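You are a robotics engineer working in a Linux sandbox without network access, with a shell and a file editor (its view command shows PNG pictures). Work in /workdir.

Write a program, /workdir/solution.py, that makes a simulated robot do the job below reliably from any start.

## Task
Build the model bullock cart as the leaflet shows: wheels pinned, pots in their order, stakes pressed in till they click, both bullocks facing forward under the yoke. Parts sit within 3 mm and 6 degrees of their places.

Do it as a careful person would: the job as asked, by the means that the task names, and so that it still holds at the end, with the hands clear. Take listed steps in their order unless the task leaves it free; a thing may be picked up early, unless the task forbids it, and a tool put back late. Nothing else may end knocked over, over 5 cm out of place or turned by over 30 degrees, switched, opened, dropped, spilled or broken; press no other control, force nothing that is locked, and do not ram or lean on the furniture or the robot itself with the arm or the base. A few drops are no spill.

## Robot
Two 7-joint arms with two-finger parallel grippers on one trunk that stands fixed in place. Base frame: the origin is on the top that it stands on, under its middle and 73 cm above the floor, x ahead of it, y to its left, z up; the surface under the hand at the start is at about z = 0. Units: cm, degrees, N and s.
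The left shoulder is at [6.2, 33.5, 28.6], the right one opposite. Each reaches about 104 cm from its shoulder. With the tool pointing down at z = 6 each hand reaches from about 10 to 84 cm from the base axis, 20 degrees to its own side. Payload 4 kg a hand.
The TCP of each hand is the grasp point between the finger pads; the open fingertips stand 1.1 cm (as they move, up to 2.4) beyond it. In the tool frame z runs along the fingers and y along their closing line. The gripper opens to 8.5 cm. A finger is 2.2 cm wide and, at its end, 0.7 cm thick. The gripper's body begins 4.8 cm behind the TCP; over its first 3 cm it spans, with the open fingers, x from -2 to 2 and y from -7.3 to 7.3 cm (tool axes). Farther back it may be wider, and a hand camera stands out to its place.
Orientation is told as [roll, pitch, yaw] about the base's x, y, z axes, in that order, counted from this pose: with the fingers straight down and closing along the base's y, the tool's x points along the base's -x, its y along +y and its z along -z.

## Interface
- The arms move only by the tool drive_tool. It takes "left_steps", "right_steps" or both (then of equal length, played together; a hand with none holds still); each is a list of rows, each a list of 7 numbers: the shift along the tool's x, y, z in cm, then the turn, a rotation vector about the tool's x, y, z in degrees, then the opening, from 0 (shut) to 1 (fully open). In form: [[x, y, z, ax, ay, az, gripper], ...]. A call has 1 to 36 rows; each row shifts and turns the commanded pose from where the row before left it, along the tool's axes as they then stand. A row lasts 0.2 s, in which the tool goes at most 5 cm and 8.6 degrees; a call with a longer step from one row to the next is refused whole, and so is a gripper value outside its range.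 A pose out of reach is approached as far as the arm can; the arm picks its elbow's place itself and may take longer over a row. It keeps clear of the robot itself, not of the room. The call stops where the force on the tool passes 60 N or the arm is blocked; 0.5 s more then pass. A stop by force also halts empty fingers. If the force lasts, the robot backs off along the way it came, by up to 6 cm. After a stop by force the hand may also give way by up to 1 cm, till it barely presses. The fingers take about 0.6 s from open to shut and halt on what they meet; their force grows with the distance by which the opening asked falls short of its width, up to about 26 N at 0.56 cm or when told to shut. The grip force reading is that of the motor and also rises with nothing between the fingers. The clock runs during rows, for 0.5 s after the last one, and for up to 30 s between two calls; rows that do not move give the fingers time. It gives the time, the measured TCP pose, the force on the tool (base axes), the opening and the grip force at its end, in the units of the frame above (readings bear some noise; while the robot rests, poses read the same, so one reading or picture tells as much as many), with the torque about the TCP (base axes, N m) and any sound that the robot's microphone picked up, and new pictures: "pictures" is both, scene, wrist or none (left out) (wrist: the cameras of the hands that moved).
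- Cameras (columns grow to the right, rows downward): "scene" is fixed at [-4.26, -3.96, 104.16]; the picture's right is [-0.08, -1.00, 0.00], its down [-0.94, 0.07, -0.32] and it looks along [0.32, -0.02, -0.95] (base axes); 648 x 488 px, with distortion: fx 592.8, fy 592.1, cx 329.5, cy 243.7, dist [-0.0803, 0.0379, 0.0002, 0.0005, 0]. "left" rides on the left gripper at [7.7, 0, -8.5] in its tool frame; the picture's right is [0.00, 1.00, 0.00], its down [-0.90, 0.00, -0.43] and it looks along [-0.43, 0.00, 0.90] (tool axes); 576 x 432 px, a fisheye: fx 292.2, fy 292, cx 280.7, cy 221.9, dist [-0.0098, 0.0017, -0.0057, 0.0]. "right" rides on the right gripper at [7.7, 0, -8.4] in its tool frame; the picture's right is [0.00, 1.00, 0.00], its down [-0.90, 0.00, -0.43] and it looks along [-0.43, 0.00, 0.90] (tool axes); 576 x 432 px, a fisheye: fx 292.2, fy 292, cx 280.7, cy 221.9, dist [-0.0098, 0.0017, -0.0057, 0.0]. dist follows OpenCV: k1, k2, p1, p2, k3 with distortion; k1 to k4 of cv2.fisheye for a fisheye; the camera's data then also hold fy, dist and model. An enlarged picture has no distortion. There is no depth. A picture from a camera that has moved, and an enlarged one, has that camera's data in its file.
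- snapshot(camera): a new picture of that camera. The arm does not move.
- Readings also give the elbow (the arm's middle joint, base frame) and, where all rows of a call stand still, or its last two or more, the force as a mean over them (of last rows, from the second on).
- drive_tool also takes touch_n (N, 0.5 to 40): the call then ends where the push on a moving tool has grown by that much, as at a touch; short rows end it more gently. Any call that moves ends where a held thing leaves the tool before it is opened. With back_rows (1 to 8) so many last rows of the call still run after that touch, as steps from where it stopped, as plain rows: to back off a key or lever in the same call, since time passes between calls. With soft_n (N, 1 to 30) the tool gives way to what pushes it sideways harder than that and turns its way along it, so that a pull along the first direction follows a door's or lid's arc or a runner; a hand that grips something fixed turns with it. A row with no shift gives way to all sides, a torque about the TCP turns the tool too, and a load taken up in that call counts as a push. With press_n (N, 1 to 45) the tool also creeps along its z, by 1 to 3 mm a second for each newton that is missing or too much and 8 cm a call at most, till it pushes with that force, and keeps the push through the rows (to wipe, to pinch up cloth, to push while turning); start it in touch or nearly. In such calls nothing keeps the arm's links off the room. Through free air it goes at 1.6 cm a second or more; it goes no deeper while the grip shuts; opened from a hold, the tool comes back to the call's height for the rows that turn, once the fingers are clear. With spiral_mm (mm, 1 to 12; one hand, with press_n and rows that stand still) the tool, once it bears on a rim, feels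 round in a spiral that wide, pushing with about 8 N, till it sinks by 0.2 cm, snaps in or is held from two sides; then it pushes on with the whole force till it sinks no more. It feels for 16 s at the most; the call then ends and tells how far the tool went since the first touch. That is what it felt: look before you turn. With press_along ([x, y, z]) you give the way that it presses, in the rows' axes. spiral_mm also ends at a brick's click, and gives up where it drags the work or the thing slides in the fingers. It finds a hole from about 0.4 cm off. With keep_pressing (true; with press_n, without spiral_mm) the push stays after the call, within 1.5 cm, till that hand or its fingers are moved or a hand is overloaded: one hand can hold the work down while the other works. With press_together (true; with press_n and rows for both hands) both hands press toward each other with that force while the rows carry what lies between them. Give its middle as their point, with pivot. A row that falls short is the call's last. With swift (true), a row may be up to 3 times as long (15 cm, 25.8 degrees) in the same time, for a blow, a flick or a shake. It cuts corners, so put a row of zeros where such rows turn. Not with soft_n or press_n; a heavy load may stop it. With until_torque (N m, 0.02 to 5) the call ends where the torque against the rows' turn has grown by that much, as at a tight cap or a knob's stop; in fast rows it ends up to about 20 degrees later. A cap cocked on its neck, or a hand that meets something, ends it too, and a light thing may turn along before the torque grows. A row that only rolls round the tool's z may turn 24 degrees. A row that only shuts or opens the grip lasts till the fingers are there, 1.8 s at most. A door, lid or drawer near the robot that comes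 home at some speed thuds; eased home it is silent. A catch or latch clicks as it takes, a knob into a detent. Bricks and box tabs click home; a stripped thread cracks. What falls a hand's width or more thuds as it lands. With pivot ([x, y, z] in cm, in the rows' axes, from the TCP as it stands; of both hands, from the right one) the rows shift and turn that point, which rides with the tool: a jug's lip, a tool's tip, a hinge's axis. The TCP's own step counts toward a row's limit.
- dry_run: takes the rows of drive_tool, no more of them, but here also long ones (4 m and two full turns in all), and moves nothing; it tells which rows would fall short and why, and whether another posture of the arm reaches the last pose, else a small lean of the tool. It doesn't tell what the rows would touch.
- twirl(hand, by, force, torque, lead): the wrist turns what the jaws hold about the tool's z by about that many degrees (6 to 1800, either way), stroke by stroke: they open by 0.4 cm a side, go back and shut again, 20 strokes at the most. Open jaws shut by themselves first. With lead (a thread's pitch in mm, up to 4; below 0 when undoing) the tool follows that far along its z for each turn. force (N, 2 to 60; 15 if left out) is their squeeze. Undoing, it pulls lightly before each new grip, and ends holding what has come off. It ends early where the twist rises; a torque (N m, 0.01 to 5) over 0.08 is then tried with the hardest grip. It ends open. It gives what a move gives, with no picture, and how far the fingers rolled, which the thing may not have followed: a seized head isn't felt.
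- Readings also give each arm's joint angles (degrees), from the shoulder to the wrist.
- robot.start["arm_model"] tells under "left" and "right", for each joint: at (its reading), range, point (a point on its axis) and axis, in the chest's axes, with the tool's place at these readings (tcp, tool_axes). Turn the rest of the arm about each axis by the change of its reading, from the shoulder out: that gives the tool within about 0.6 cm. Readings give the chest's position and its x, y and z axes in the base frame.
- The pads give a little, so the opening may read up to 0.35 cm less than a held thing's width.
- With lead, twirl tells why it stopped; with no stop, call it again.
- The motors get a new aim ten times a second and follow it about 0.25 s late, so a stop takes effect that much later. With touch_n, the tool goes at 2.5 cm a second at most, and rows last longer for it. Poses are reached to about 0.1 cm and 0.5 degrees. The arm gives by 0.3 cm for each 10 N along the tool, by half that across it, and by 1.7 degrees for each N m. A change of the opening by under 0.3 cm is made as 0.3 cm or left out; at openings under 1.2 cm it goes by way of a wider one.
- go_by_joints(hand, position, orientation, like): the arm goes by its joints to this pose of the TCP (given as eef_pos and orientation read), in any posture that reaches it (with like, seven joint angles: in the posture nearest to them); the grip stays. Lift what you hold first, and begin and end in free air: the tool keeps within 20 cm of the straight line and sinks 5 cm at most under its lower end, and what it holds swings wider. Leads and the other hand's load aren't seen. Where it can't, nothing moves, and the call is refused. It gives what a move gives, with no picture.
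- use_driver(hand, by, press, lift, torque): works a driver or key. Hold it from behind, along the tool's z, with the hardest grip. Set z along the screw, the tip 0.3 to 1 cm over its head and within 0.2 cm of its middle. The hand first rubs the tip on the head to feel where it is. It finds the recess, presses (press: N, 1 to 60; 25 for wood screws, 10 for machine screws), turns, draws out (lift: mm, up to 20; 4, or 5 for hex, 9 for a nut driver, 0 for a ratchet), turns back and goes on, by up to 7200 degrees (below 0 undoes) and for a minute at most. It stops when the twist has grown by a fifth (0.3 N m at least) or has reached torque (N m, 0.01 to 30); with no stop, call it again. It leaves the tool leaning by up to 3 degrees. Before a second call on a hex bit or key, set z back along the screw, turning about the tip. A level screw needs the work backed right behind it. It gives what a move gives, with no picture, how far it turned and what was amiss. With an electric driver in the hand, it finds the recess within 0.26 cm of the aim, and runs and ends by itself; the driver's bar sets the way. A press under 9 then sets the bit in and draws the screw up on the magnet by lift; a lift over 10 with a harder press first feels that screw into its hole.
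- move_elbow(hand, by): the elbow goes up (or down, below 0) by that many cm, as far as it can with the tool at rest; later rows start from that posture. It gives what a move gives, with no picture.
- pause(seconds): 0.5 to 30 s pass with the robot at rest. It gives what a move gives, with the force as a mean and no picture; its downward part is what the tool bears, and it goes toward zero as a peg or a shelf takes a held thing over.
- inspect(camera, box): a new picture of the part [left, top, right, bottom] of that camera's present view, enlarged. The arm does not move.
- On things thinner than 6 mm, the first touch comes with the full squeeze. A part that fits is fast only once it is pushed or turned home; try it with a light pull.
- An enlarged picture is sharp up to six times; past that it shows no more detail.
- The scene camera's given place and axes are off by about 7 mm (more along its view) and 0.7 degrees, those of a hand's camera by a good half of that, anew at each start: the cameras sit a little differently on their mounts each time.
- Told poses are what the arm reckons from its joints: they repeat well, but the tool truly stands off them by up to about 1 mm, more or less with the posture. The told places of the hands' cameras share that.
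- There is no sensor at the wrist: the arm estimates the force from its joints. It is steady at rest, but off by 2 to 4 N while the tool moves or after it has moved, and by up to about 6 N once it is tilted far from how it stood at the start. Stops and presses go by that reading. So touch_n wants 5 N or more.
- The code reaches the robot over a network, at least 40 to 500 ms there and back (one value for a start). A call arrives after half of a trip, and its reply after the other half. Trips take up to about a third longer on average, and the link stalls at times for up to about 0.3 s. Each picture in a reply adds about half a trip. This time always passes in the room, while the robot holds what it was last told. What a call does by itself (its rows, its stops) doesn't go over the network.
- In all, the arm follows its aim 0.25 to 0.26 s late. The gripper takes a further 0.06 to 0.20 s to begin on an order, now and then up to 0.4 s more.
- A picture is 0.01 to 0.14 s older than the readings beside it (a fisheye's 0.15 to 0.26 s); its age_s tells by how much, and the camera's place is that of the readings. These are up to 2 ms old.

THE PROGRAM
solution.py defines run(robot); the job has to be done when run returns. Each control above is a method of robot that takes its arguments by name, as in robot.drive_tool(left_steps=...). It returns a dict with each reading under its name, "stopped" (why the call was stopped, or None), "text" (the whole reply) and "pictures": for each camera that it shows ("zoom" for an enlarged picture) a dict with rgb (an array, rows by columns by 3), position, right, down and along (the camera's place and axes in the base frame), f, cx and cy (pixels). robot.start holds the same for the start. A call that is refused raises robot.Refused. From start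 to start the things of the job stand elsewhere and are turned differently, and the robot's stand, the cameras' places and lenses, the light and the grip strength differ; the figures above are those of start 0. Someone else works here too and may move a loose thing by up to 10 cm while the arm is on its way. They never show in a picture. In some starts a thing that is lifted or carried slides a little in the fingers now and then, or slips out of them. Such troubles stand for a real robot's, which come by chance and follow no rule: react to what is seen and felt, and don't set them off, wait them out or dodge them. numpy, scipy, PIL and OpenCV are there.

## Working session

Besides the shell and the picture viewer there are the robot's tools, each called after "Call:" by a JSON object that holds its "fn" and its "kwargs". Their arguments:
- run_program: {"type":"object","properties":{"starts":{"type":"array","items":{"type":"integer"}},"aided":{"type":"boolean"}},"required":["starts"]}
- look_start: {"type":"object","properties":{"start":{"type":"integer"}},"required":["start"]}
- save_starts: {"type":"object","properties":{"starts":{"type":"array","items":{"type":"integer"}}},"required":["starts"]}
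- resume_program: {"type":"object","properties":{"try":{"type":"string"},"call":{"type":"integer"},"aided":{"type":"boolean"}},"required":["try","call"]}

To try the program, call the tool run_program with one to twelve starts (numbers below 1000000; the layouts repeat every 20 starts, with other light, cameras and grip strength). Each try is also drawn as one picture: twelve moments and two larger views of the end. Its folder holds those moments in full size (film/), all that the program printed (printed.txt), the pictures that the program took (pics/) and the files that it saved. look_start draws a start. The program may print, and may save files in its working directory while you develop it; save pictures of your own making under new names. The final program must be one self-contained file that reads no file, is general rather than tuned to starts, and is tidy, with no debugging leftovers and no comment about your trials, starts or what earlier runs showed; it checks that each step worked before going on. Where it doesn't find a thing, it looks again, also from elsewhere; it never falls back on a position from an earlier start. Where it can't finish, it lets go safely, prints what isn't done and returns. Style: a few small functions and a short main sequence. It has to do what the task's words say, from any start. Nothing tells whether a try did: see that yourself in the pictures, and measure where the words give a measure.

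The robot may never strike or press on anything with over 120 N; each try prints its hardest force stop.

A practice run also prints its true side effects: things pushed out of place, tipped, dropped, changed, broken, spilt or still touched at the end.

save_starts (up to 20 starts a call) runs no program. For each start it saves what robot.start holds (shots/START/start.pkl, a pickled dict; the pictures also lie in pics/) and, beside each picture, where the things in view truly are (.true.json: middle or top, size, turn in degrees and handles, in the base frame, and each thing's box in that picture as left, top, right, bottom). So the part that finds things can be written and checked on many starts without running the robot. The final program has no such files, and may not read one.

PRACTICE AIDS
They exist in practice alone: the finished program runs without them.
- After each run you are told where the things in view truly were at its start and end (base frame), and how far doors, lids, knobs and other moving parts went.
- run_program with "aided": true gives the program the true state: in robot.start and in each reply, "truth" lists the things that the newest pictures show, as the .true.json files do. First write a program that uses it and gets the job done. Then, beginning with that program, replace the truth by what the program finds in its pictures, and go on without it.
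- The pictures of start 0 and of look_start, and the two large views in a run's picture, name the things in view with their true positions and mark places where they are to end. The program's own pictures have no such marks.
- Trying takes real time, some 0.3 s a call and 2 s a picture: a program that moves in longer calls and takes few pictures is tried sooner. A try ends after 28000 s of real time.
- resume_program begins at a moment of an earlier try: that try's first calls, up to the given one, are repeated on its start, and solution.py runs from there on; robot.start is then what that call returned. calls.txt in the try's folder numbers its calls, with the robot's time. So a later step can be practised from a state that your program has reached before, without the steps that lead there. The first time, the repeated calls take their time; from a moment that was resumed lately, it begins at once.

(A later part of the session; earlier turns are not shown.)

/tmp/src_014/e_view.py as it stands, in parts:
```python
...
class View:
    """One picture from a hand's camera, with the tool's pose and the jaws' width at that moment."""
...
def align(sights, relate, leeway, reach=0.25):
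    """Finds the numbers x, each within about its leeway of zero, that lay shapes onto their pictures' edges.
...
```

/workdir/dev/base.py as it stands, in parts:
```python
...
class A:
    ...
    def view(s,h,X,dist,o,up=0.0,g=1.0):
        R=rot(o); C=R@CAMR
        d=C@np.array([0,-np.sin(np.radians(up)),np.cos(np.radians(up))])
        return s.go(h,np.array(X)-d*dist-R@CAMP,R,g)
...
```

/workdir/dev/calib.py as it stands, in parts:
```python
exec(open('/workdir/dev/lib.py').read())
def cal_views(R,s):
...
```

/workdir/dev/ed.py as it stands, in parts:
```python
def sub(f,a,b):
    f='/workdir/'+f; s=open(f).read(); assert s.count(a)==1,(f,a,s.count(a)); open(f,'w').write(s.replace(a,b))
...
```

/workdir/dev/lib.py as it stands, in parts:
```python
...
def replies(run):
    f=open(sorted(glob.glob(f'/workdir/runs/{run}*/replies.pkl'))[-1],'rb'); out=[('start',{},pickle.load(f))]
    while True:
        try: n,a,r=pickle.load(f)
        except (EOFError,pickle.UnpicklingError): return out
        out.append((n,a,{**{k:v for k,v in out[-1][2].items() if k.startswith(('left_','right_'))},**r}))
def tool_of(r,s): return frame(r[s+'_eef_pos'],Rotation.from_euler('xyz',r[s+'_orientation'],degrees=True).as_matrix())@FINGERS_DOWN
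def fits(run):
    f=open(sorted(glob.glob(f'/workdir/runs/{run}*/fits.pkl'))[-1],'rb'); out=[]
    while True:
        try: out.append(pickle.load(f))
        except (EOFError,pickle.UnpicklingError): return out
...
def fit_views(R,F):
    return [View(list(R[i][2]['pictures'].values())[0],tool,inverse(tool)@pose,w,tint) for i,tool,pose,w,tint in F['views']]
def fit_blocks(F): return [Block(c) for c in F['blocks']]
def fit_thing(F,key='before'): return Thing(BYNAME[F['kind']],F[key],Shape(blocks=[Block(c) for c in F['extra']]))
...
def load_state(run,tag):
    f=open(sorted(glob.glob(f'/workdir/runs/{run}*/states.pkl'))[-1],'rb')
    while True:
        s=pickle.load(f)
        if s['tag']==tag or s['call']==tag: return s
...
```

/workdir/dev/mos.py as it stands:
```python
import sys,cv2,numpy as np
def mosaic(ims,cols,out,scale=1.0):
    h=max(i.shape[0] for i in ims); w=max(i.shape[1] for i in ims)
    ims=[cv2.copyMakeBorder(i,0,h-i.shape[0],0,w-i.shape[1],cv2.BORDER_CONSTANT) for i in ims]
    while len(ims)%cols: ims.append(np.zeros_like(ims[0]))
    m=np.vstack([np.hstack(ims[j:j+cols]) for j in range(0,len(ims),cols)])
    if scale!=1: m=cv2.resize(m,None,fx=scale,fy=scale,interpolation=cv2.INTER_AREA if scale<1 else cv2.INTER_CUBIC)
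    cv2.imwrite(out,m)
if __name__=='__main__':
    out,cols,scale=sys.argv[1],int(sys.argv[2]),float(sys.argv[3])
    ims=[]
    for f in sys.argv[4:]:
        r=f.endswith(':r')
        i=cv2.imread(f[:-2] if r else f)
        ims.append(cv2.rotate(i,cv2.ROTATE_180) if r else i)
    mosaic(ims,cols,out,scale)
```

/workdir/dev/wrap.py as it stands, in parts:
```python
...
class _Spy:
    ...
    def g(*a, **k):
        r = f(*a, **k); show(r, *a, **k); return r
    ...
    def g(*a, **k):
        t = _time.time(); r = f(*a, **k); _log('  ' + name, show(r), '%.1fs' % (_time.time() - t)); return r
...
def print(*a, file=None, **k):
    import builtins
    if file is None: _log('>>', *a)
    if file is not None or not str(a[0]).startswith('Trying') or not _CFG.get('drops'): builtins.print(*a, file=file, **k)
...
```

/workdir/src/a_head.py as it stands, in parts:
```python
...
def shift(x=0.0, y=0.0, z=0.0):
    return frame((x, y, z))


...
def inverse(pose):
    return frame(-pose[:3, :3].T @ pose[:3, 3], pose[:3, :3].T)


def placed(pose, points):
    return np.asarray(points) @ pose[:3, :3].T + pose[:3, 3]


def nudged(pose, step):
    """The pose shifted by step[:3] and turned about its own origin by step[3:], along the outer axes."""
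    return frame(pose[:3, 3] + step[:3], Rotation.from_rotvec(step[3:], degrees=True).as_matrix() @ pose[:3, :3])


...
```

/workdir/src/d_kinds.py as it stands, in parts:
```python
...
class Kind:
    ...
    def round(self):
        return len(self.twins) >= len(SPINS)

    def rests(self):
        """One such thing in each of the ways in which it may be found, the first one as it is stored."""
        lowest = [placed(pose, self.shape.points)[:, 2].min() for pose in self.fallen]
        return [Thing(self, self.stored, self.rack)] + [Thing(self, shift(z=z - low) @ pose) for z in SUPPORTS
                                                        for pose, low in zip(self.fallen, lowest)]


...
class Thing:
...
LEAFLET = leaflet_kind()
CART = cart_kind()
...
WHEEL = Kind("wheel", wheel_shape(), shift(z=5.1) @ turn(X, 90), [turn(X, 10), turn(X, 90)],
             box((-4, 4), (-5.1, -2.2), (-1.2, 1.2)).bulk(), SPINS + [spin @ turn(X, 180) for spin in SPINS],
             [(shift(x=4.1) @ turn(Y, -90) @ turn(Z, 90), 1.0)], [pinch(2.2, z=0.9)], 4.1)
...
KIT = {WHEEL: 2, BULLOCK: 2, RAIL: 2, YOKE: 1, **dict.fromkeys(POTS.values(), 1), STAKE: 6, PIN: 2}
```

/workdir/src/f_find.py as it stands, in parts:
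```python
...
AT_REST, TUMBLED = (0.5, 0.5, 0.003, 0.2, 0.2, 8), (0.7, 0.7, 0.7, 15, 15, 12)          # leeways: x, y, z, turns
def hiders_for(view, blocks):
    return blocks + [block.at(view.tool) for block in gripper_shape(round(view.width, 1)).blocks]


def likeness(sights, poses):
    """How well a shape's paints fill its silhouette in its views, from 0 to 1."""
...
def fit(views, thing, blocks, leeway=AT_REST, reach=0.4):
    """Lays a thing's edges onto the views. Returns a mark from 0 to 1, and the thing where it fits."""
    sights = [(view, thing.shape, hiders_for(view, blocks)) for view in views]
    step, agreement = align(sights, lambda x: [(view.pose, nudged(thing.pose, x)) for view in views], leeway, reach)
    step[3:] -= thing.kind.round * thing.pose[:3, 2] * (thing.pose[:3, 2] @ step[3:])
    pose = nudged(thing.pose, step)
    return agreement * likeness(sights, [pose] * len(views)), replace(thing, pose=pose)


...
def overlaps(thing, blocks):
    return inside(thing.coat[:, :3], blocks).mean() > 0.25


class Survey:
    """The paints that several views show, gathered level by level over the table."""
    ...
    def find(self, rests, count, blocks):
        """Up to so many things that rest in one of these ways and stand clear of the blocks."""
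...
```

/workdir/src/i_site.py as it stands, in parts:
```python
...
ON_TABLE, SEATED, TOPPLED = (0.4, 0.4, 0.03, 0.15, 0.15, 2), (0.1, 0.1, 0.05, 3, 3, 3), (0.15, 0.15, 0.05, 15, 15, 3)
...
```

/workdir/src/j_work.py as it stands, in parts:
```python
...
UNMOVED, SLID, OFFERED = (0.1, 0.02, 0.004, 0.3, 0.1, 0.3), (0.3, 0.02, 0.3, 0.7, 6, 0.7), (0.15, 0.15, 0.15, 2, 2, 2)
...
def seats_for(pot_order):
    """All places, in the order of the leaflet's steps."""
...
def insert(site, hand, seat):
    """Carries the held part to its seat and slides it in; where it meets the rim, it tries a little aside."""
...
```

View /workdir/v/a.png

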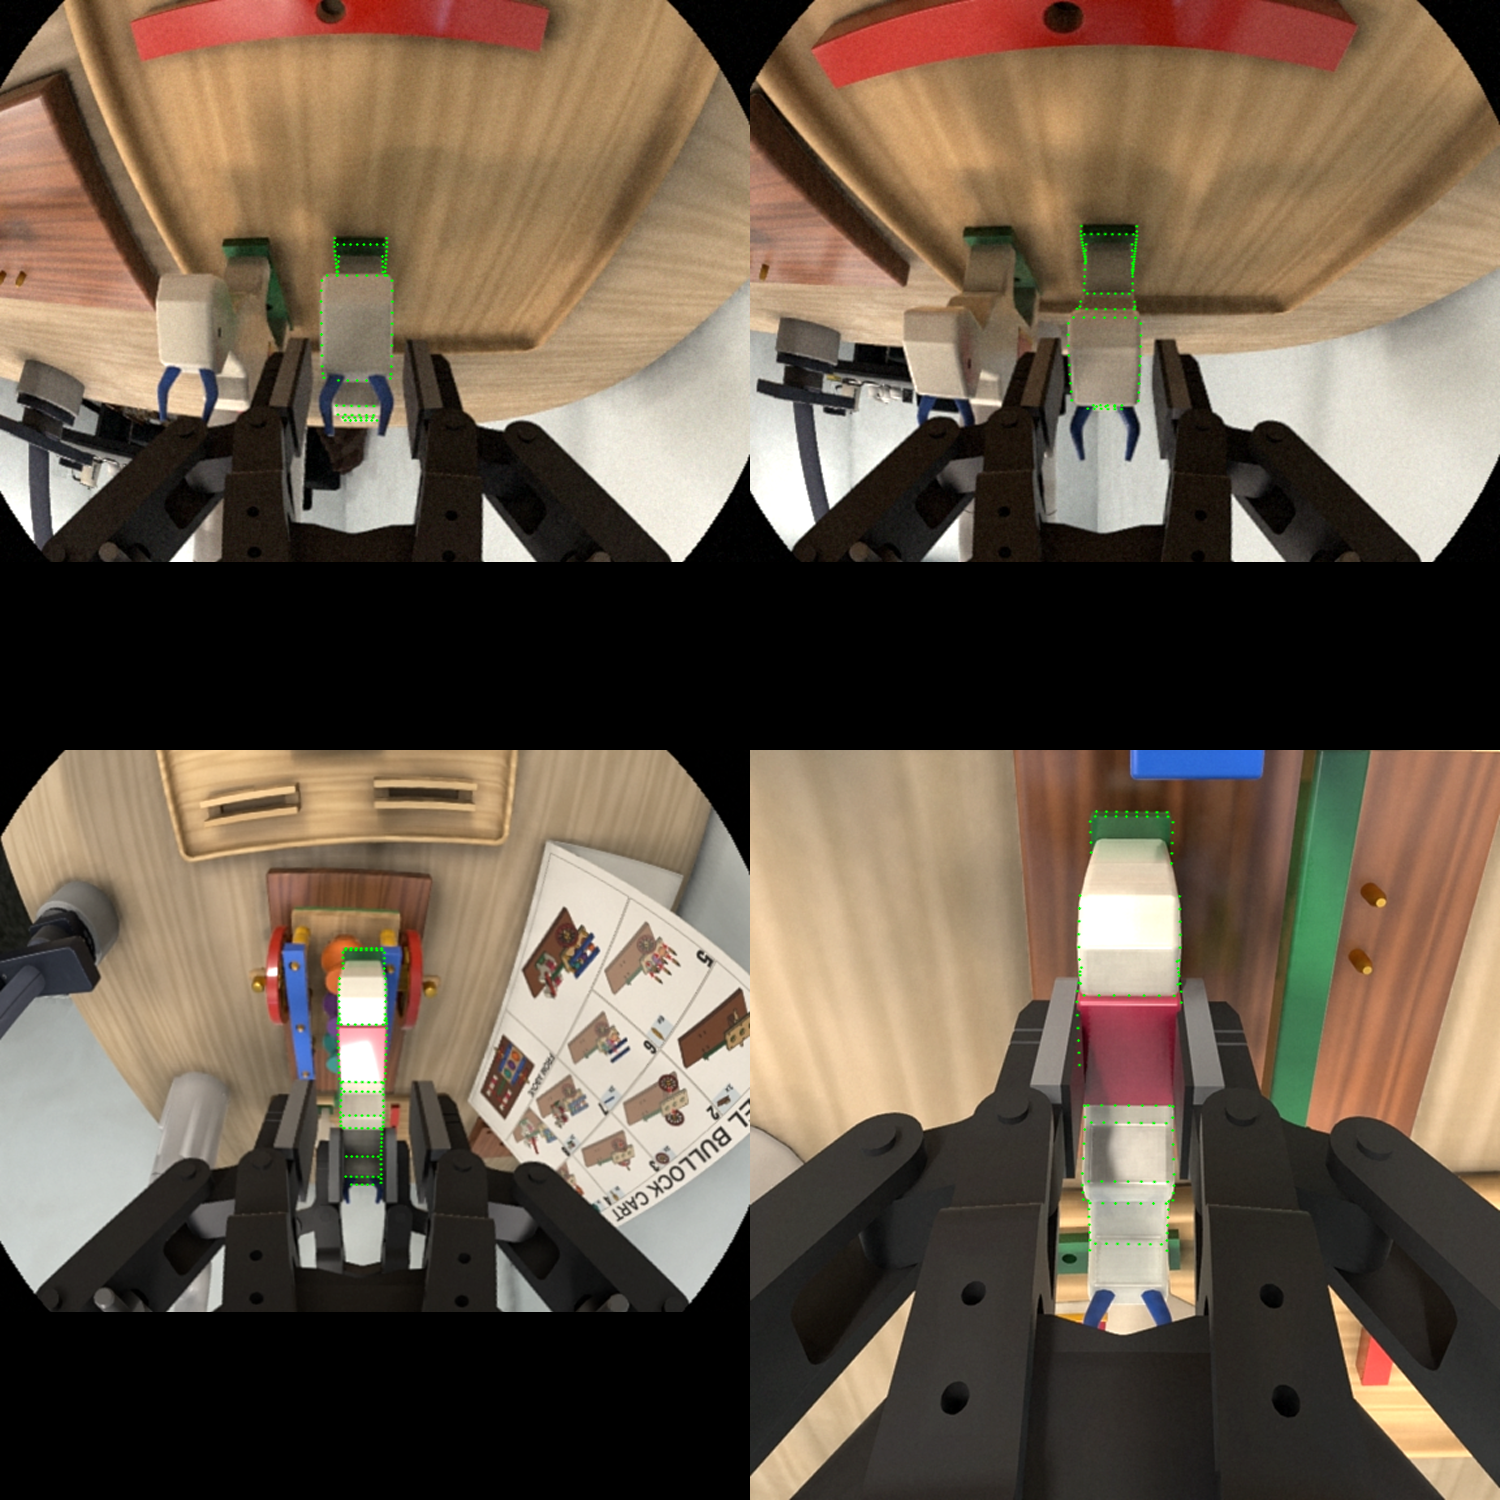

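```bash
cd /workdir; sed -n 395,413p /tmp/l.txt; python3 - <<'E'
exec(open('/workdir/dev/lib.py').read())
R=replies('020')
for i in list(range(272,312))+list(range(410,440)):
    r=R[i][2]
    if not r.get('pictures'): continue
    for t in r.get('truth',[])[:]:
        if 'bullock' in t['name'] and abs(t['centre'][1]+37)>1: print(i,R[i][0],list(r['pictures']),t['centre'],t.get('yaw'),t['tilt'],t['foot_top_z'], 'L',placed(inverse(tool_of(r,'left')),t['centre']),'R',placed(inverse(tool_of(r,'right')),t['centre']))
E
```

```text
  direct_way none 3.5s
  handover 2.30 l w2.00 [32.  0. 28.] 0.3s
  rescue_way 4.06 r w2.00 11.2s
   #272 r 1r  [ 25.56 -40.78  18.9 ] [  -0.2    0.1 -149.9] F [1.  1.4 1.9] w 3.28 
   #273 r 14r  [ 29.19 -42.23  12.78] [  0.5 -45.1 179.9] F [-1.4  1.3  2.7] w 3.28 
   #274 r 1r  [ 29.17 -42.23  12.81] [  -0.1  -44.6 -179.6] F [-1.2  1.7  3.1] w 3.28 
   #275 snapshot right 
  fit bullock mark 0.41 at [ 23.46 -42.32   0.6 ] step [ 0.09 -0.06  0.   -0.02  0.01  0.12]
  fit bullock mark 0.41 at [ 23.46 -42.32   0.6 ] step [ 0.09 -0.06  0.   -0.02  0.    0.12]
   #276 r 2r  [ 29.16 -42.18   9.79] [   0.   -45.5 -179.2] F [-2.6  2.2  2.5] w 3.28 
   #277 r 5r {'touch_n': 9} [ 29.3  -42.26   7.8 ] [  -0.1  -44.7 -179.1] F [-1.5  1.8  3.3] w 3.28 
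   #278 snapshot right 
  fit bullock mark 0.16 at [ 23.46 -42.43   0.6 ] step [ 0.   -0.11 -0.    0.    0.02  0.77]
  fit bullock mark 0.11 at [ 24.27 -42.39   0.6 ] step [ 0.81 -0.07 -0.   -0.01  0.05  0.95]
   #279 r 1r  [ 29.31 -42.26   7.82] [   0.   -44.6 -179.2] F [-1.4  1.9  3.6] w 2.09 
   #280 r 5r  [ 29.33 -42.25  11.82] [  -0.1  -44.6 -179.1] F [-0.6  1.  -0.5] w 2.09 
   #281 inspect right 
  fit bullock mark 0.16 at [ 0.91 -0.    9.25] step [ 0.01 -0.    0.    0.18  0.   -0.05]
  fit bullock mark 0.16 at [ 0.77 -0.    9.28] step [-0.14 -0.    0.03  0.18 -1.06 -0.11]
275 snapshot ['right'] [25.3, -42.3, 5.1] 1.0 0 [0.6, 9.7] L [-3.4  66.13 40.14] R [2.66 0.06 8.21]
278 snapshot ['right'] [25.3, -42.3, 5.1] 1.0 0 [0.6, 9.7] L [-3.4  66.13 40.14] R [-0.94 -0.01  4.73]
281 inspect ['zoom'] [25.3, -42.3, 9.1] 1.0 0 [4.6, 13.6] L [-3.42 66.14 36.14] R [-0.96 -0.    4.77]
285 inspect ['zoom'] [32.0, 0.0, 32.8] -90.0 22 [26.3, 39.3] L [ 2.87 23.82 12.36] R [-1.    0.01  4.76]
289 snapshot ['left'] [32.0, 0.0, 32.8] -90.0 22 [26.3, 39.2] L [-2.46 -0.02  7.85] R [-1.    0.02  4.76]
292 snapshot ['left'] [32.0, 0.0, 32.8] -90.0 22 [26.3, 39.2] L [-2.54  0.1   2.6 ] R [-1.    0.02  4.76]
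298 inspect ['zoom'] [32.0, 0.0, 32.7] -90.0 22 [26.3, 39.2] L [-2.55  0.06  2.73] R [  3.27 -52.07  12.39]
301 inspect ['zoom'] [25.7, -21.6, 14.6] -93.0 1 [10.0, 19.2] L [-2.6   0.08  2.73] R [ -3.2  -30.49  30.38]
302 snapshot ['left'] [25.7, -21.6, 14.6] -93.0 1 [10.0, 19.2] L [-2.6   0.08  2.73] R [ -3.2  -30.49  30.38]
304 inspect ['zoom'] [25.7, -21.5, 7.4] -93.0 2 [2.7, 12.2] L [-2.59  0.1   2.72] R [ -3.2  -30.58  37.58]
305 snapshot ['left'] [25.7, -21.5, 7.4] -93.0 2 [2.7, 12.2] L [-2.59  0.1   2.72] R [ -3.2  -30.58  37.58]
310 inspect ['zoom'] [25.7, -21.5, 6.8] -93.0 2 [2.1, 11.6] L [-2.62  0.13  2.71] R [ -3.2  -30.58  38.18]
311 snapshot ['left'] [25.6, -21.5, 6.8] -93.0 2 [2.1, 11.6] L [-2.63  0.03  2.71] R [ -3.3  -30.58  38.18]
413 snapshot ['right'] [29.3, -47.0, 5.1] -91.0 0 [0.6, 9.7] L [-0.15 70.96 39.81] R [-1.68  2.14 13.88]
417 snapshot ['right'] [29.3, -47.0, 5.1] -91.0 0 [0.6, 9.7] L [-0.15 70.96 39.81] R [-4.07  2.13 13.96]
421 snapshot ['right'] [29.3, -47.0, 5.1] -91.0 0 [0.6, 9.7] L [-0.15 70.96 39.81] R [-2.58 -0.04  7.67]
424 snapshot ['right'] [29.3, -47.0, 5.1] -91.0 0 [0.6, 9.7] L [-0.15 70.96 39.82] R [-2.75 -0.01  2.69]
427 inspect ['zoom'] [29.3, -47.0, 9.1] -91.0 0 [4.6, 13.6] L [-0.15 70.96 35.81] R [-2.8  -0.06  2.69]
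430 inspect ['zoom'] [25.6, -21.3, 15.4] -94.0 0 [10.8, 19.9] L [-3.72 45.24 29.51] R [-2.75  0.04  2.64]
431 snapshot ['right'] [25.6, -21.4, 15.4] -94.0 0 [10.8, 19.9] L [-3.72 45.34 29.51] R [-2.85  0.04  2.64]
433 inspect ['zoom'] [25.5, -21.4, 7.5] -94.0 0 [3.0, 12.1] L [-3.88 45.34 37.41] R [-2.74 -0.03  2.71]
434 snapshot ['right'] [25.5, -21.4, 7.5] -94.0 0 [3.0, 12.1] L [-3.88 45.34 37.41] R [-2.74 -0.03  2.71]
439 snapshot ['right'] [25.6, -21.4, 6.1] -94.0 0 [1.6, 10.7] L [-3.72 45.34 38.81] R [-2.74  0.02  2.72]
```

```bash
cd /workdir; ls runs | tr '\n' ' '; cat > dev/still.py <<'E'
exec(open('/workdir/dev/lib.py').read())
import collections
rng=np.random.default_rng(0)
def fit2(views, thing, blocks, leeway, reach):
    sights = [(view, thing.shape, hiders_for(view, blocks)) for view in views]
    step, agreement = align(sights, lambda x: [(view.pose, nudged(thing.pose, x)) for view in views], leeway, reach)
    pose = nudged(thing.pose, step)
    return agreement, likeness(sights, [pose] * len(views)), np.linalg.norm(step[:3])
rows=[]
for run in sys.argv[1:]:
    R=replies(run); seen=set()
    for F in fits(run):
        if F['kind'] in('cart','leaflet','tray') or len(F['views'])!=1 or not F['args'] or tuple(F['args'][0]) not in (AT_REST,OFFERED) or F['call'] in seen: continue
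        if R[F['call']][0]!='snapshot': continue
        seen.add(F['call']); v=fit_views(R,F); t=fit_thing(F); b=fit_blocks(F)
        second='touch_n' in R[F['call']-1][1] or 'touch_n' in R[F['call']-2][1]
        best=lambda t:max((fit2(v,t,b,F['args'][0],r) for r in (0.15,0.35)),key=lambda p:p[0]*p[1])
        a=rng.uniform(0,6.28); d=rng.uniform(1.5,4)
        rows.append((run,F['call'],F['kind'].split()[-1],second,*best(t),*best(replace(t,pose=shift(d*np.cos(a),d*np.sin(a))@t.pose))))
pickle.dump(rows,open('/tmp/still_%s.pkl'%sys.argv[1],'wb'))
E
(python3 dev/still.py 020 018_start9 018_start12 &  python3 dev/still.py 018_start4 018_start7 018_start13; wait); python3 - <<'E'
import pickle,glob,numpy as np
np.set_printoptions(precision=2,suppress=True,linewidth=200)
rows=sum((pickle.load(open(f,'rb')) for f in glob.glob('/tmp/still_*.pkl')),[])
for k in sorted({r[2] for r in rows}):
    for s in (False,True):
        a=np.array([r[4:] for r in rows if r[2]==k and r[3]==s])
        print(k,s,len(a),'agree',np.percentile(a[:,0],[0,10,50]),'like',np.percentile(a[:,1],[0,10,50]),'NEG agree',np.percentile(a[:,3],[50,90,100]),'mark',np.percentile(a[:,3]*a[:,4],[50,90,100]))
for r in rows:
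    if r[4]*r[5]<0.22: print(r[:4],np.array(r[4:7]))
E
```

```text
002_start1 003_start0 004_start0 005_start0 006_start0 007_start0 007_start2 008_start1 008_start10 008_start3 008_start4 008_start5 008_start6 008_start7 008_start8 008_start9 009_start0 010_start0 011_start0 012_start0 012_start1 013_start0 014_start2 014_start3 014_start4 014_start5 014_start6 014_start7 015_start2 016_start2 016_start3 016_start4 016_start5 016_start6 016_start7 017_start11 017_start15 017_start17 017_start19 018_start12 018_start13 018_start14 018_start4 018_start7 018_start9 019_start7 020_start13 bullock False 18 agree [0.68 0.76 0.84] like [0.17 0.22 0.75] NEG agree [0.3  0.39 0.51] mark [0.01 0.02 0.04]
bullock True 16 agree [0.63 0.71 0.77] like [0.09 0.16 0.69] NEG agree [0.28 0.42 0.45] mark [0.   0.02 0.03]
linchpin False 10 agree [0.84 0.85 0.91] like [0.91 0.91 0.93] NEG agree [0.37 0.52 0.97] mark [0. 0. 0.]
linchpin True 10 agree [0.69 0.74 0.9 ] like [0.91 0.91 0.94] NEG agree [0.29 0.43 1.  ] mark [0. 0. 0.]
pot False 17 agree [0.8  0.83 0.86] like [0.65 0.68 0.85] NEG agree [0.2  0.26 0.27] mark [0.01 0.03 0.05]
pot True 17 agree [0.19 0.55 0.83] like [0.   0.3  0.67] NEG agree [0.28 0.33 0.35] mark [0.01 0.05 0.06]
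rail False 10 agree [0.92 0.94 1.  ] like [0.9  0.91 0.93] NEG agree [0.31 0.54 0.58] mark [0.   0.06 0.43]
rail True 10 agree [0.93 0.94 0.97] like [0.78 0.79 0.87] NEG agree [0.3  0.46 0.59] mark [0.01 0.32 0.48]
stake False 30 agree [0.7  0.71 0.76] like [0.84 0.85 0.86] NEG agree [0.28 0.42 0.79] mark [0.   0.06 0.29]
stake True 30 agree [0.78 0.83 0.86] like [0.77 0.78 0.86] NEG agree [0.32 0.56 0.88] mark [0.   0.03 0.53]
wheel False 11 agree [0.85 0.88 0.91] like [0.78 0.78 0.83] NEG agree [0.35 0.55 0.58] mark [0.02 0.11 0.22]
wheel True 11 agree [0.81 0.85 0.9 ] like [0.7  0.7  0.74] NEG agree [0.42 0.53 0.55] mark [0.02 0.14 0.22]
yoke False 5 agree [0.93 0.94 0.97] like [0.75 0.75 0.81] NEG agree [0.2  0.5  0.67] mark [0.   0.27 0.43]
yoke True 5 agree [0.9  0.91 0.95] like [0.39 0.44 0.55] NEG agree [0.26 0.34 0.37] mark [0. 0. 0.]
('020', 7, 'bullock', True) [0.69 0.13 0.06]
('020', 68, 'bullock', True) [0.75 0.09 0.16]
('020', 130, 'bullock', True) [0.63 0.2  0.08]
('020', 141, 'bullock', False) [0.84 0.17 0.11]
('020', 278, 'bullock', True) [0.76 0.21 0.11]
('020', 289, 'bullock', False) [0.78 0.25 0.15]
('020', 292, 'bullock', True) [0.77 0.23 0.13]
('018_start9', 542, 'bullock', False) [0.79 0.18 0.11]
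('018_start12', 211, 'pot', True) [0.22 0.12 0.65]
('018_start4', 307, 'pot', True) [0.19 0.   0.27]
```

```bash
cd /workdir; cat > dev/marks.py <<'E'
exec(open('/workdir/dev/lib.py').read())
rng=np.random.default_rng(0)
def fit2(views, thing, blocks, leeway, reach):
    sights = [(view, thing.shape, hiders_for(view, blocks)) for view in views]
    step, agreement = align(sights, lambda x: [(view.pose, nudged(thing.pose, x)) for view in views], leeway, reach)
    pose = nudged(thing.pose, step)
    return agreement, likeness(sights, [pose] * len(views)), np.linalg.norm(step[:3])
rows=[]; seats=seats_for(('orange','purple','teal'))
for run in sys.argv[1:]:
    R=replies(run); seen=set(); FF=fits(run)
    for F in FF:
        if not F['args'] or (F['call'],F['kind'],tuple(F['before'][:3,3].round(0))) in seen: continue
        seen.add((F['call'],F['kind'],tuple(F['before'][:3,3].round(0))))
        lee=tuple(F['args'][0])
        if F['kind']=='cart' and (rng.random()<0.25 or len(F['views'])>1):
            v=fit_views(R,F); t=fit_thing(F); b=fit_blocks(F); a=rng.uniform(0,6.28); d=rng.uniform(1,3)
            rows.append(('cart',1,run,F['call'],*fit2(v,t,b,lee,0.3))); rows.append(('cart',0,run,F['call'],*fit2(v,replace(t,pose=shift(d*np.cos(a),d*np.sin(a))@t.pose),b,lee,0.3)))
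            if len(v)>1:
                built=[G for G in FF if G['call']==F['call'] and G['kind']!='cart']
                tt=fit_thing(F,'after')
                for s in seats:
                    P=tt.pose@s.pose
                    if not any(np.linalg.norm(G['before'][:3,3]-P[:3,3])<0.5 for G in built) and built:
                        rows.append(('review '+s.kind.name.split()[-1],0,run,F['call'],*fit2(v,Thing(s.kind,P),b+tt.blocks,SEATED,0.3)))
        elif lee==SEATED:
            v=fit_views(R,F); rows.append((('review ' if len(v)>1 else 'seen ')+F['kind'].split()[-1],1,run,F['call'],*fit2(v,fit_thing(F),fit_blocks(F),lee,0.3 if len(v)>1 else 0.15)))
pickle.dump(rows,open('/tmp/marks_%s.pkl'%sys.argv[1],'wb'))
E
(python3 dev/marks.py 020 018_start9 018_start12 &  python3 dev/marks.py 018_start4 018_start7 018_start13; wait); python3 - <<'E'
import pickle,glob,numpy as np
np.set_printoptions(precision=2,suppress=True,linewidth=200)
rows=sum((pickle.load(open(f,'rb')) for f in glob.glob('/tmp/marks_*.pkl')),[])
for k in sorted({r[0] for r in rows}):
    for s in (1,0):
        a=np.array([r[4:] for r in rows if r[0]==k and r[1]==s]); q=[0,10,50] if s else [50,90,100]
        if len(a): print(k,'POS' if s else '   neg',len(a),'agree',np.percentile(a[:,0],q),'like',np.percentile(a[:,1],q),'old',np.percentile(a[:,0]*a[:,1],q),'new',np.percentile(a[:,0]**2*a[:,1]**.5,q))
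E
```

```text
cart POS 102 agree [0.54 0.7  0.87] like [1. 1. 1.] old [0.54 0.7  0.87] new [0.29 0.49 0.75]
cart    neg 102 agree [0.31 0.46 0.93] like [1. 1. 1.] old [0.31 0.46 0.93] new [0.09 0.21 0.87]
review bullock POS 10 agree [0.75 0.76 0.82] like [0.46 0.49 0.54] old [0.34 0.38 0.44] new [0.38 0.43 0.48]
review bullock    neg 26 agree [0.28 0.29 0.32] like [0. 0. 0.] old [0. 0. 0.] new [0. 0. 0.]
review linchpin POS 36 agree [0.51 0.58 0.66] like [0.35 0.37 0.51] old [0.19 0.24 0.31] new [0.17 0.22 0.29]
review pot POS 51 agree [0.7  0.72 0.76] like [0.45 0.48 0.71] old [0.33 0.36 0.54] new [0.35 0.38 0.48]
review pot    neg 3 agree [0.25 0.25 0.25] like [0.   0.02 0.03] old [0.   0.01 0.01] new [0.   0.01 0.01]
review rail POS 32 agree [0.81 0.82 0.86] like [0.73 0.79 0.83] old [0.59 0.67 0.71] new [0.56 0.62 0.67]
review rail    neg 4 agree [0.31 0.34 0.35] like [0. 0. 0.] old [0. 0. 0.] new [0. 0. 0.]
review stake POS 96 agree [0.57 0.62 0.68] like [0.18 0.22 0.31] old [0.11 0.14 0.21] new [0.16 0.19 0.26]
review stake    neg 12 agree [0.26 0.32 0.37] like [0.02 0.07 0.11] old [0.01 0.02 0.04] new [0.01 0.02 0.05]
review wheel POS 36 agree [0.71 0.74 0.77] like [0.36 0.39 0.42] old [0.27 0.3  0.33] new [0.31 0.36 0.4 ]
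review yoke POS 5 agree [0.83 0.84 0.89] like [0.66 0.67 0.74] old [0.55 0.58 0.63] new [0.56 0.58 0.68]
review yoke    neg 13 agree [0.2  0.21 0.25] like [0.01 0.01 0.01] old [0. 0. 0.] new [0. 0. 0.]
seen bullock POS 10 agree [0.62 0.7  0.76] like [0.32 0.37 0.44] old [0.24 0.27 0.34] new [0.31 0.32 0.37]
seen linchpin POS 10 agree [0.77 0.81 0.92] like [0.36 0.37 0.43] old [0.32 0.33 0.38] new [0.4  0.44 0.51]
seen pot POS 15 agree [0.84 0.84 0.86] like [0.43 0.46 0.69] old [0.37 0.4  0.58] new [0.48 0.5  0.61]
seen rail POS 10 agree [0.93 0.95 0.96] like [0.74 0.78 0.85] old [0.72 0.75 0.83] new [0.78 0.8  0.86]
seen stake POS 30 agree [0.86 0.87 0.91] like [0.47 0.53 0.69] old [0.4  0.48 0.66] new [0.5  0.59 0.68]
seen wheel POS 11 agree [0.28 0.9  0.93] like [0.14 0.53 0.59] old [0.04 0.48 0.55] new [0.03 0.6  0.67]
seen yoke POS 5 agree [0.92 0.92 0.94] like [0.31 0.35 0.43] old [0.29 0.33 0.39] new [0.49 0.51 0.55]
```

```bash
cd /workdir; cat dev/ed.py; python3 - <<'E'
import sys; sys.path.insert(0,'dev')
from ed import *
sub('src/f_find.py','return agreement * likeness(sights, [pose] * len(views)), replace','return agreement ** 2 * likeness(sights, [pose] * len(views)) ** 0.5, replace')
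E
cat > dev/stock.py <<'E'
exec(open('/workdir/dev/lib.py').read())
_fit=fit; M=[]
def fit(*a,**k):
    r=_fit(*a,**k); M.append(r); return r
for run in sys.argv[1:]:
    R=replies(run); s=load_state(run,'fill 0'); H=dict(zip(('left','right'),s['hands']))
    V=[View(r['pictures'][a['camera']],tool_of(r,a['camera']),H[a['camera']][0],r[a['camera']+'_width'],H[a['camera']][1]) for n,a,r in R[:s['call']] if n=='snapshot']
    out=[]
    for kind,n,views in [(CART,1,V[:2]),(LEAFLET,1,V[:2])]+[(k,n,V[2:14]) for k,n in KIT.items()]:
        if kind in(CART,WHEEL): S=Survey(views); blocks=[] if kind is CART else Thing(CART,s['cart']).blocks+Thing(LEAFLET,s['leaflet']).blocks
        M.clear(); got=S.find(kind.rests()[:1],n,blocks if kind is not LEAFLET else [])
        pos=[m for m,t in M if any(t is g for g in got)]
        neg=[m for m,t in M if not any(overlaps(t,g.blocks) or np.linalg.norm(t.pose[:3,3]-g.pose[:3,3])<1 for g in got)]
        blocks=blocks+[b for g in got for b in g.blocks]
        out.append('%s %d %.2f/%.2f'%(kind.name[:5],len(got),min(pos,default=0),max(neg,default=0)))
    print(run,len(V),' | '.join(out),flush=True)
E
(python3 dev/stock.py 018_start9 018_start12 017_start11 017_start15 016_start2 016_start3 &  python3 dev/stock.py 018_start4 018_start7 018_start13 017_start17 017_start19 016_start5; wait)
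```

```text
def sub(f,a,b):
    f='/workdir/'+f; s=open(f).read(); assert s.count(a)==1,(f,a,s.count(a)); open(f,'w').write(s.replace(a,b))
def between(f,a,b,new):
    f='/workdir/'+f; s=open(f).read(); i=s.index(a); j=s.index(b,i+1) if b else len(s); open(f,'w').write(s[:i]+new+s[j:])
018_start4 14 cart 1 0.73/0.16 | leafl 1 0.97/0.40 | wheel 2 0.46/0.02 | bullo 2 0.30/0.00 | rail 2 0.60/0.08 | yoke 1 0.53/0.03 | orang 1 0.50/0.03 | purpl 1 0.56/0.00 | teal  1 0.65/0.00 | stake 6 0.50/0.14 | linch 2 0.54/0.00
018_start9 14 cart 1 0.78/0.19 | leafl 1 0.94/0.05 | wheel 2 0.59/0.03 | bullo 2 0.32/0.00 | rail 2 0.81/0.08 | yoke 1 0.69/0.03 | orang 1 0.64/0.00 | purpl 1 0.59/0.00 | teal  1 0.68/0.00 | stake 6 0.65/0.12 | linch 2 0.62/0.00
018_start12 14 cart 1 0.82/0.17 | leafl 1 1.00/0.14 | wheel 2 0.57/0.03 | bullo 2 0.32/0.00 | rail 2 0.72/0.10 | yoke 1 0.80/0.03 | orang 1 0.61/0.00 | purpl 1 0.64/0.00 | teal  1 0.72/0.00 | stake 6 0.67/0.11 | linch 2 0.61/0.00
018_start7 14 cart 1 0.80/0.19 | leafl 1 0.98/0.28 | wheel 2 0.54/0.03 | bullo 2 0.35/0.00 | rail 2 0.72/0.06 | yoke 1 0.68/0.03 | orang 1 0.64/0.06 | purpl 1 0.79/0.00 | teal  1 0.78/0.00 | stake 6 0.65/0.12 | linch 2 0.59/0.00
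017_start11 14 cart 1 0.79/0.19 | leafl 1 0.99/0.48 | wheel 2 0.58/0.04 | bullo 2 0.29/0.00 | rail 2 0.74/0.08 | yoke 1 0.69/0.04 | orang 1 0.59/0.03 | purpl 1 0.63/0.00 | teal  1 0.69/0.00 | stake 6 0.67/0.13 | linch 2 0.69/0.00
018_start13 14 cart 1 0.74/0.19 | leafl 1 0.95/0.07 | wheel 2 0.59/0.03 | bullo 2 0.26/0.00 | rail 2 0.73/0.10 | yoke 1 0.53/0.03 | orang 1 0.44/0.03 | purpl 1 0.49/0.00 | teal  1 0.46/0.00 | stake 6 0.65/0.14 | linch 2 0.61/0.00
017_start15 14 cart 1 0.75/0.17 | leafl 1 0.99/0.06 | wheel 2 0.55/0.04 | bullo 2 0.26/0.00 | rail 2 0.73/0.10 | yoke 1 0.73/0.03 | orang 1 0.60/0.08 | purpl 1 0.69/0.00 | teal  1 0.71/0.00 | stake 6 0.61/0.11 | linch 2 0.50/0.00
017_start17 14 cart 1 0.78/0.21 | leafl 1 1.00/0.11 | wheel 2 0.54/0.03 | bullo 2 0.31/0.00 | rail 2 0.74/0.12 | yoke 1 0.76/0.04 | orang 1 0.53/0.04 | purpl 1 0.55/0.00 | teal  1 0.68/0.00 | stake 6 0.62/0.12 | linch 2 0.58/0.04
017_start19 14 cart 1 0.77/0.18 | leafl 1 0.98/0.10 | wheel 2 0.48/0.03 | bullo 2 0.27/0.00 | rail 2 0.64/0.10 | yoke 1 0.75/0.03 | orang 1 0.53/0.03 | purpl 1 0.52/0.00 | teal  1 0.65/0.00 | stake 6 0.59/0.12 | linch 2 0.56/0.00
016_start2 14 cart 1 0.77/0.14 | leafl 1 0.95/0.39 | wheel 2 0.46/0.05 | bullo 2 0.32/0.00 | rail 2 0.68/0.10 | yoke 1 0.48/0.03 | orang 1 0.52/0.00 | purpl 1 0.51/0.00 | teal  1 0.55/0.00 | stake 6 0.54/0.14 | linch 2 0.56/0.06
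016_start5 14 cart 1 0.57/0.17 | leafl 1 0.91/0.32 | wheel 2 0.50/0.03 | bullo 2 0.28/0.00 | rail 2 0.66/0.10 | yoke 1 0.33/0.04 | orang 1 0.33/0.04 | purpl 1 0.55/0.00 | teal  1 0.43/0.00 | stake 6 0.62/0.13 | linch 2 0.50/0.00
016_start3 14 cart 1 0.82/0.21 | leafl 1 0.98/0.06 | wheel 2 0.54/0.03 | bullo 2 0.30/0.00 | rail 2 0.87/0.08 | yoke 1 0.69/0.03 | orang 1 0.58/0.05 | purpl 1 0.61/0.00 | teal  1 0.67/0.00 | stake 6 0.66/0.13 | linch 2 0.63/0.00
```

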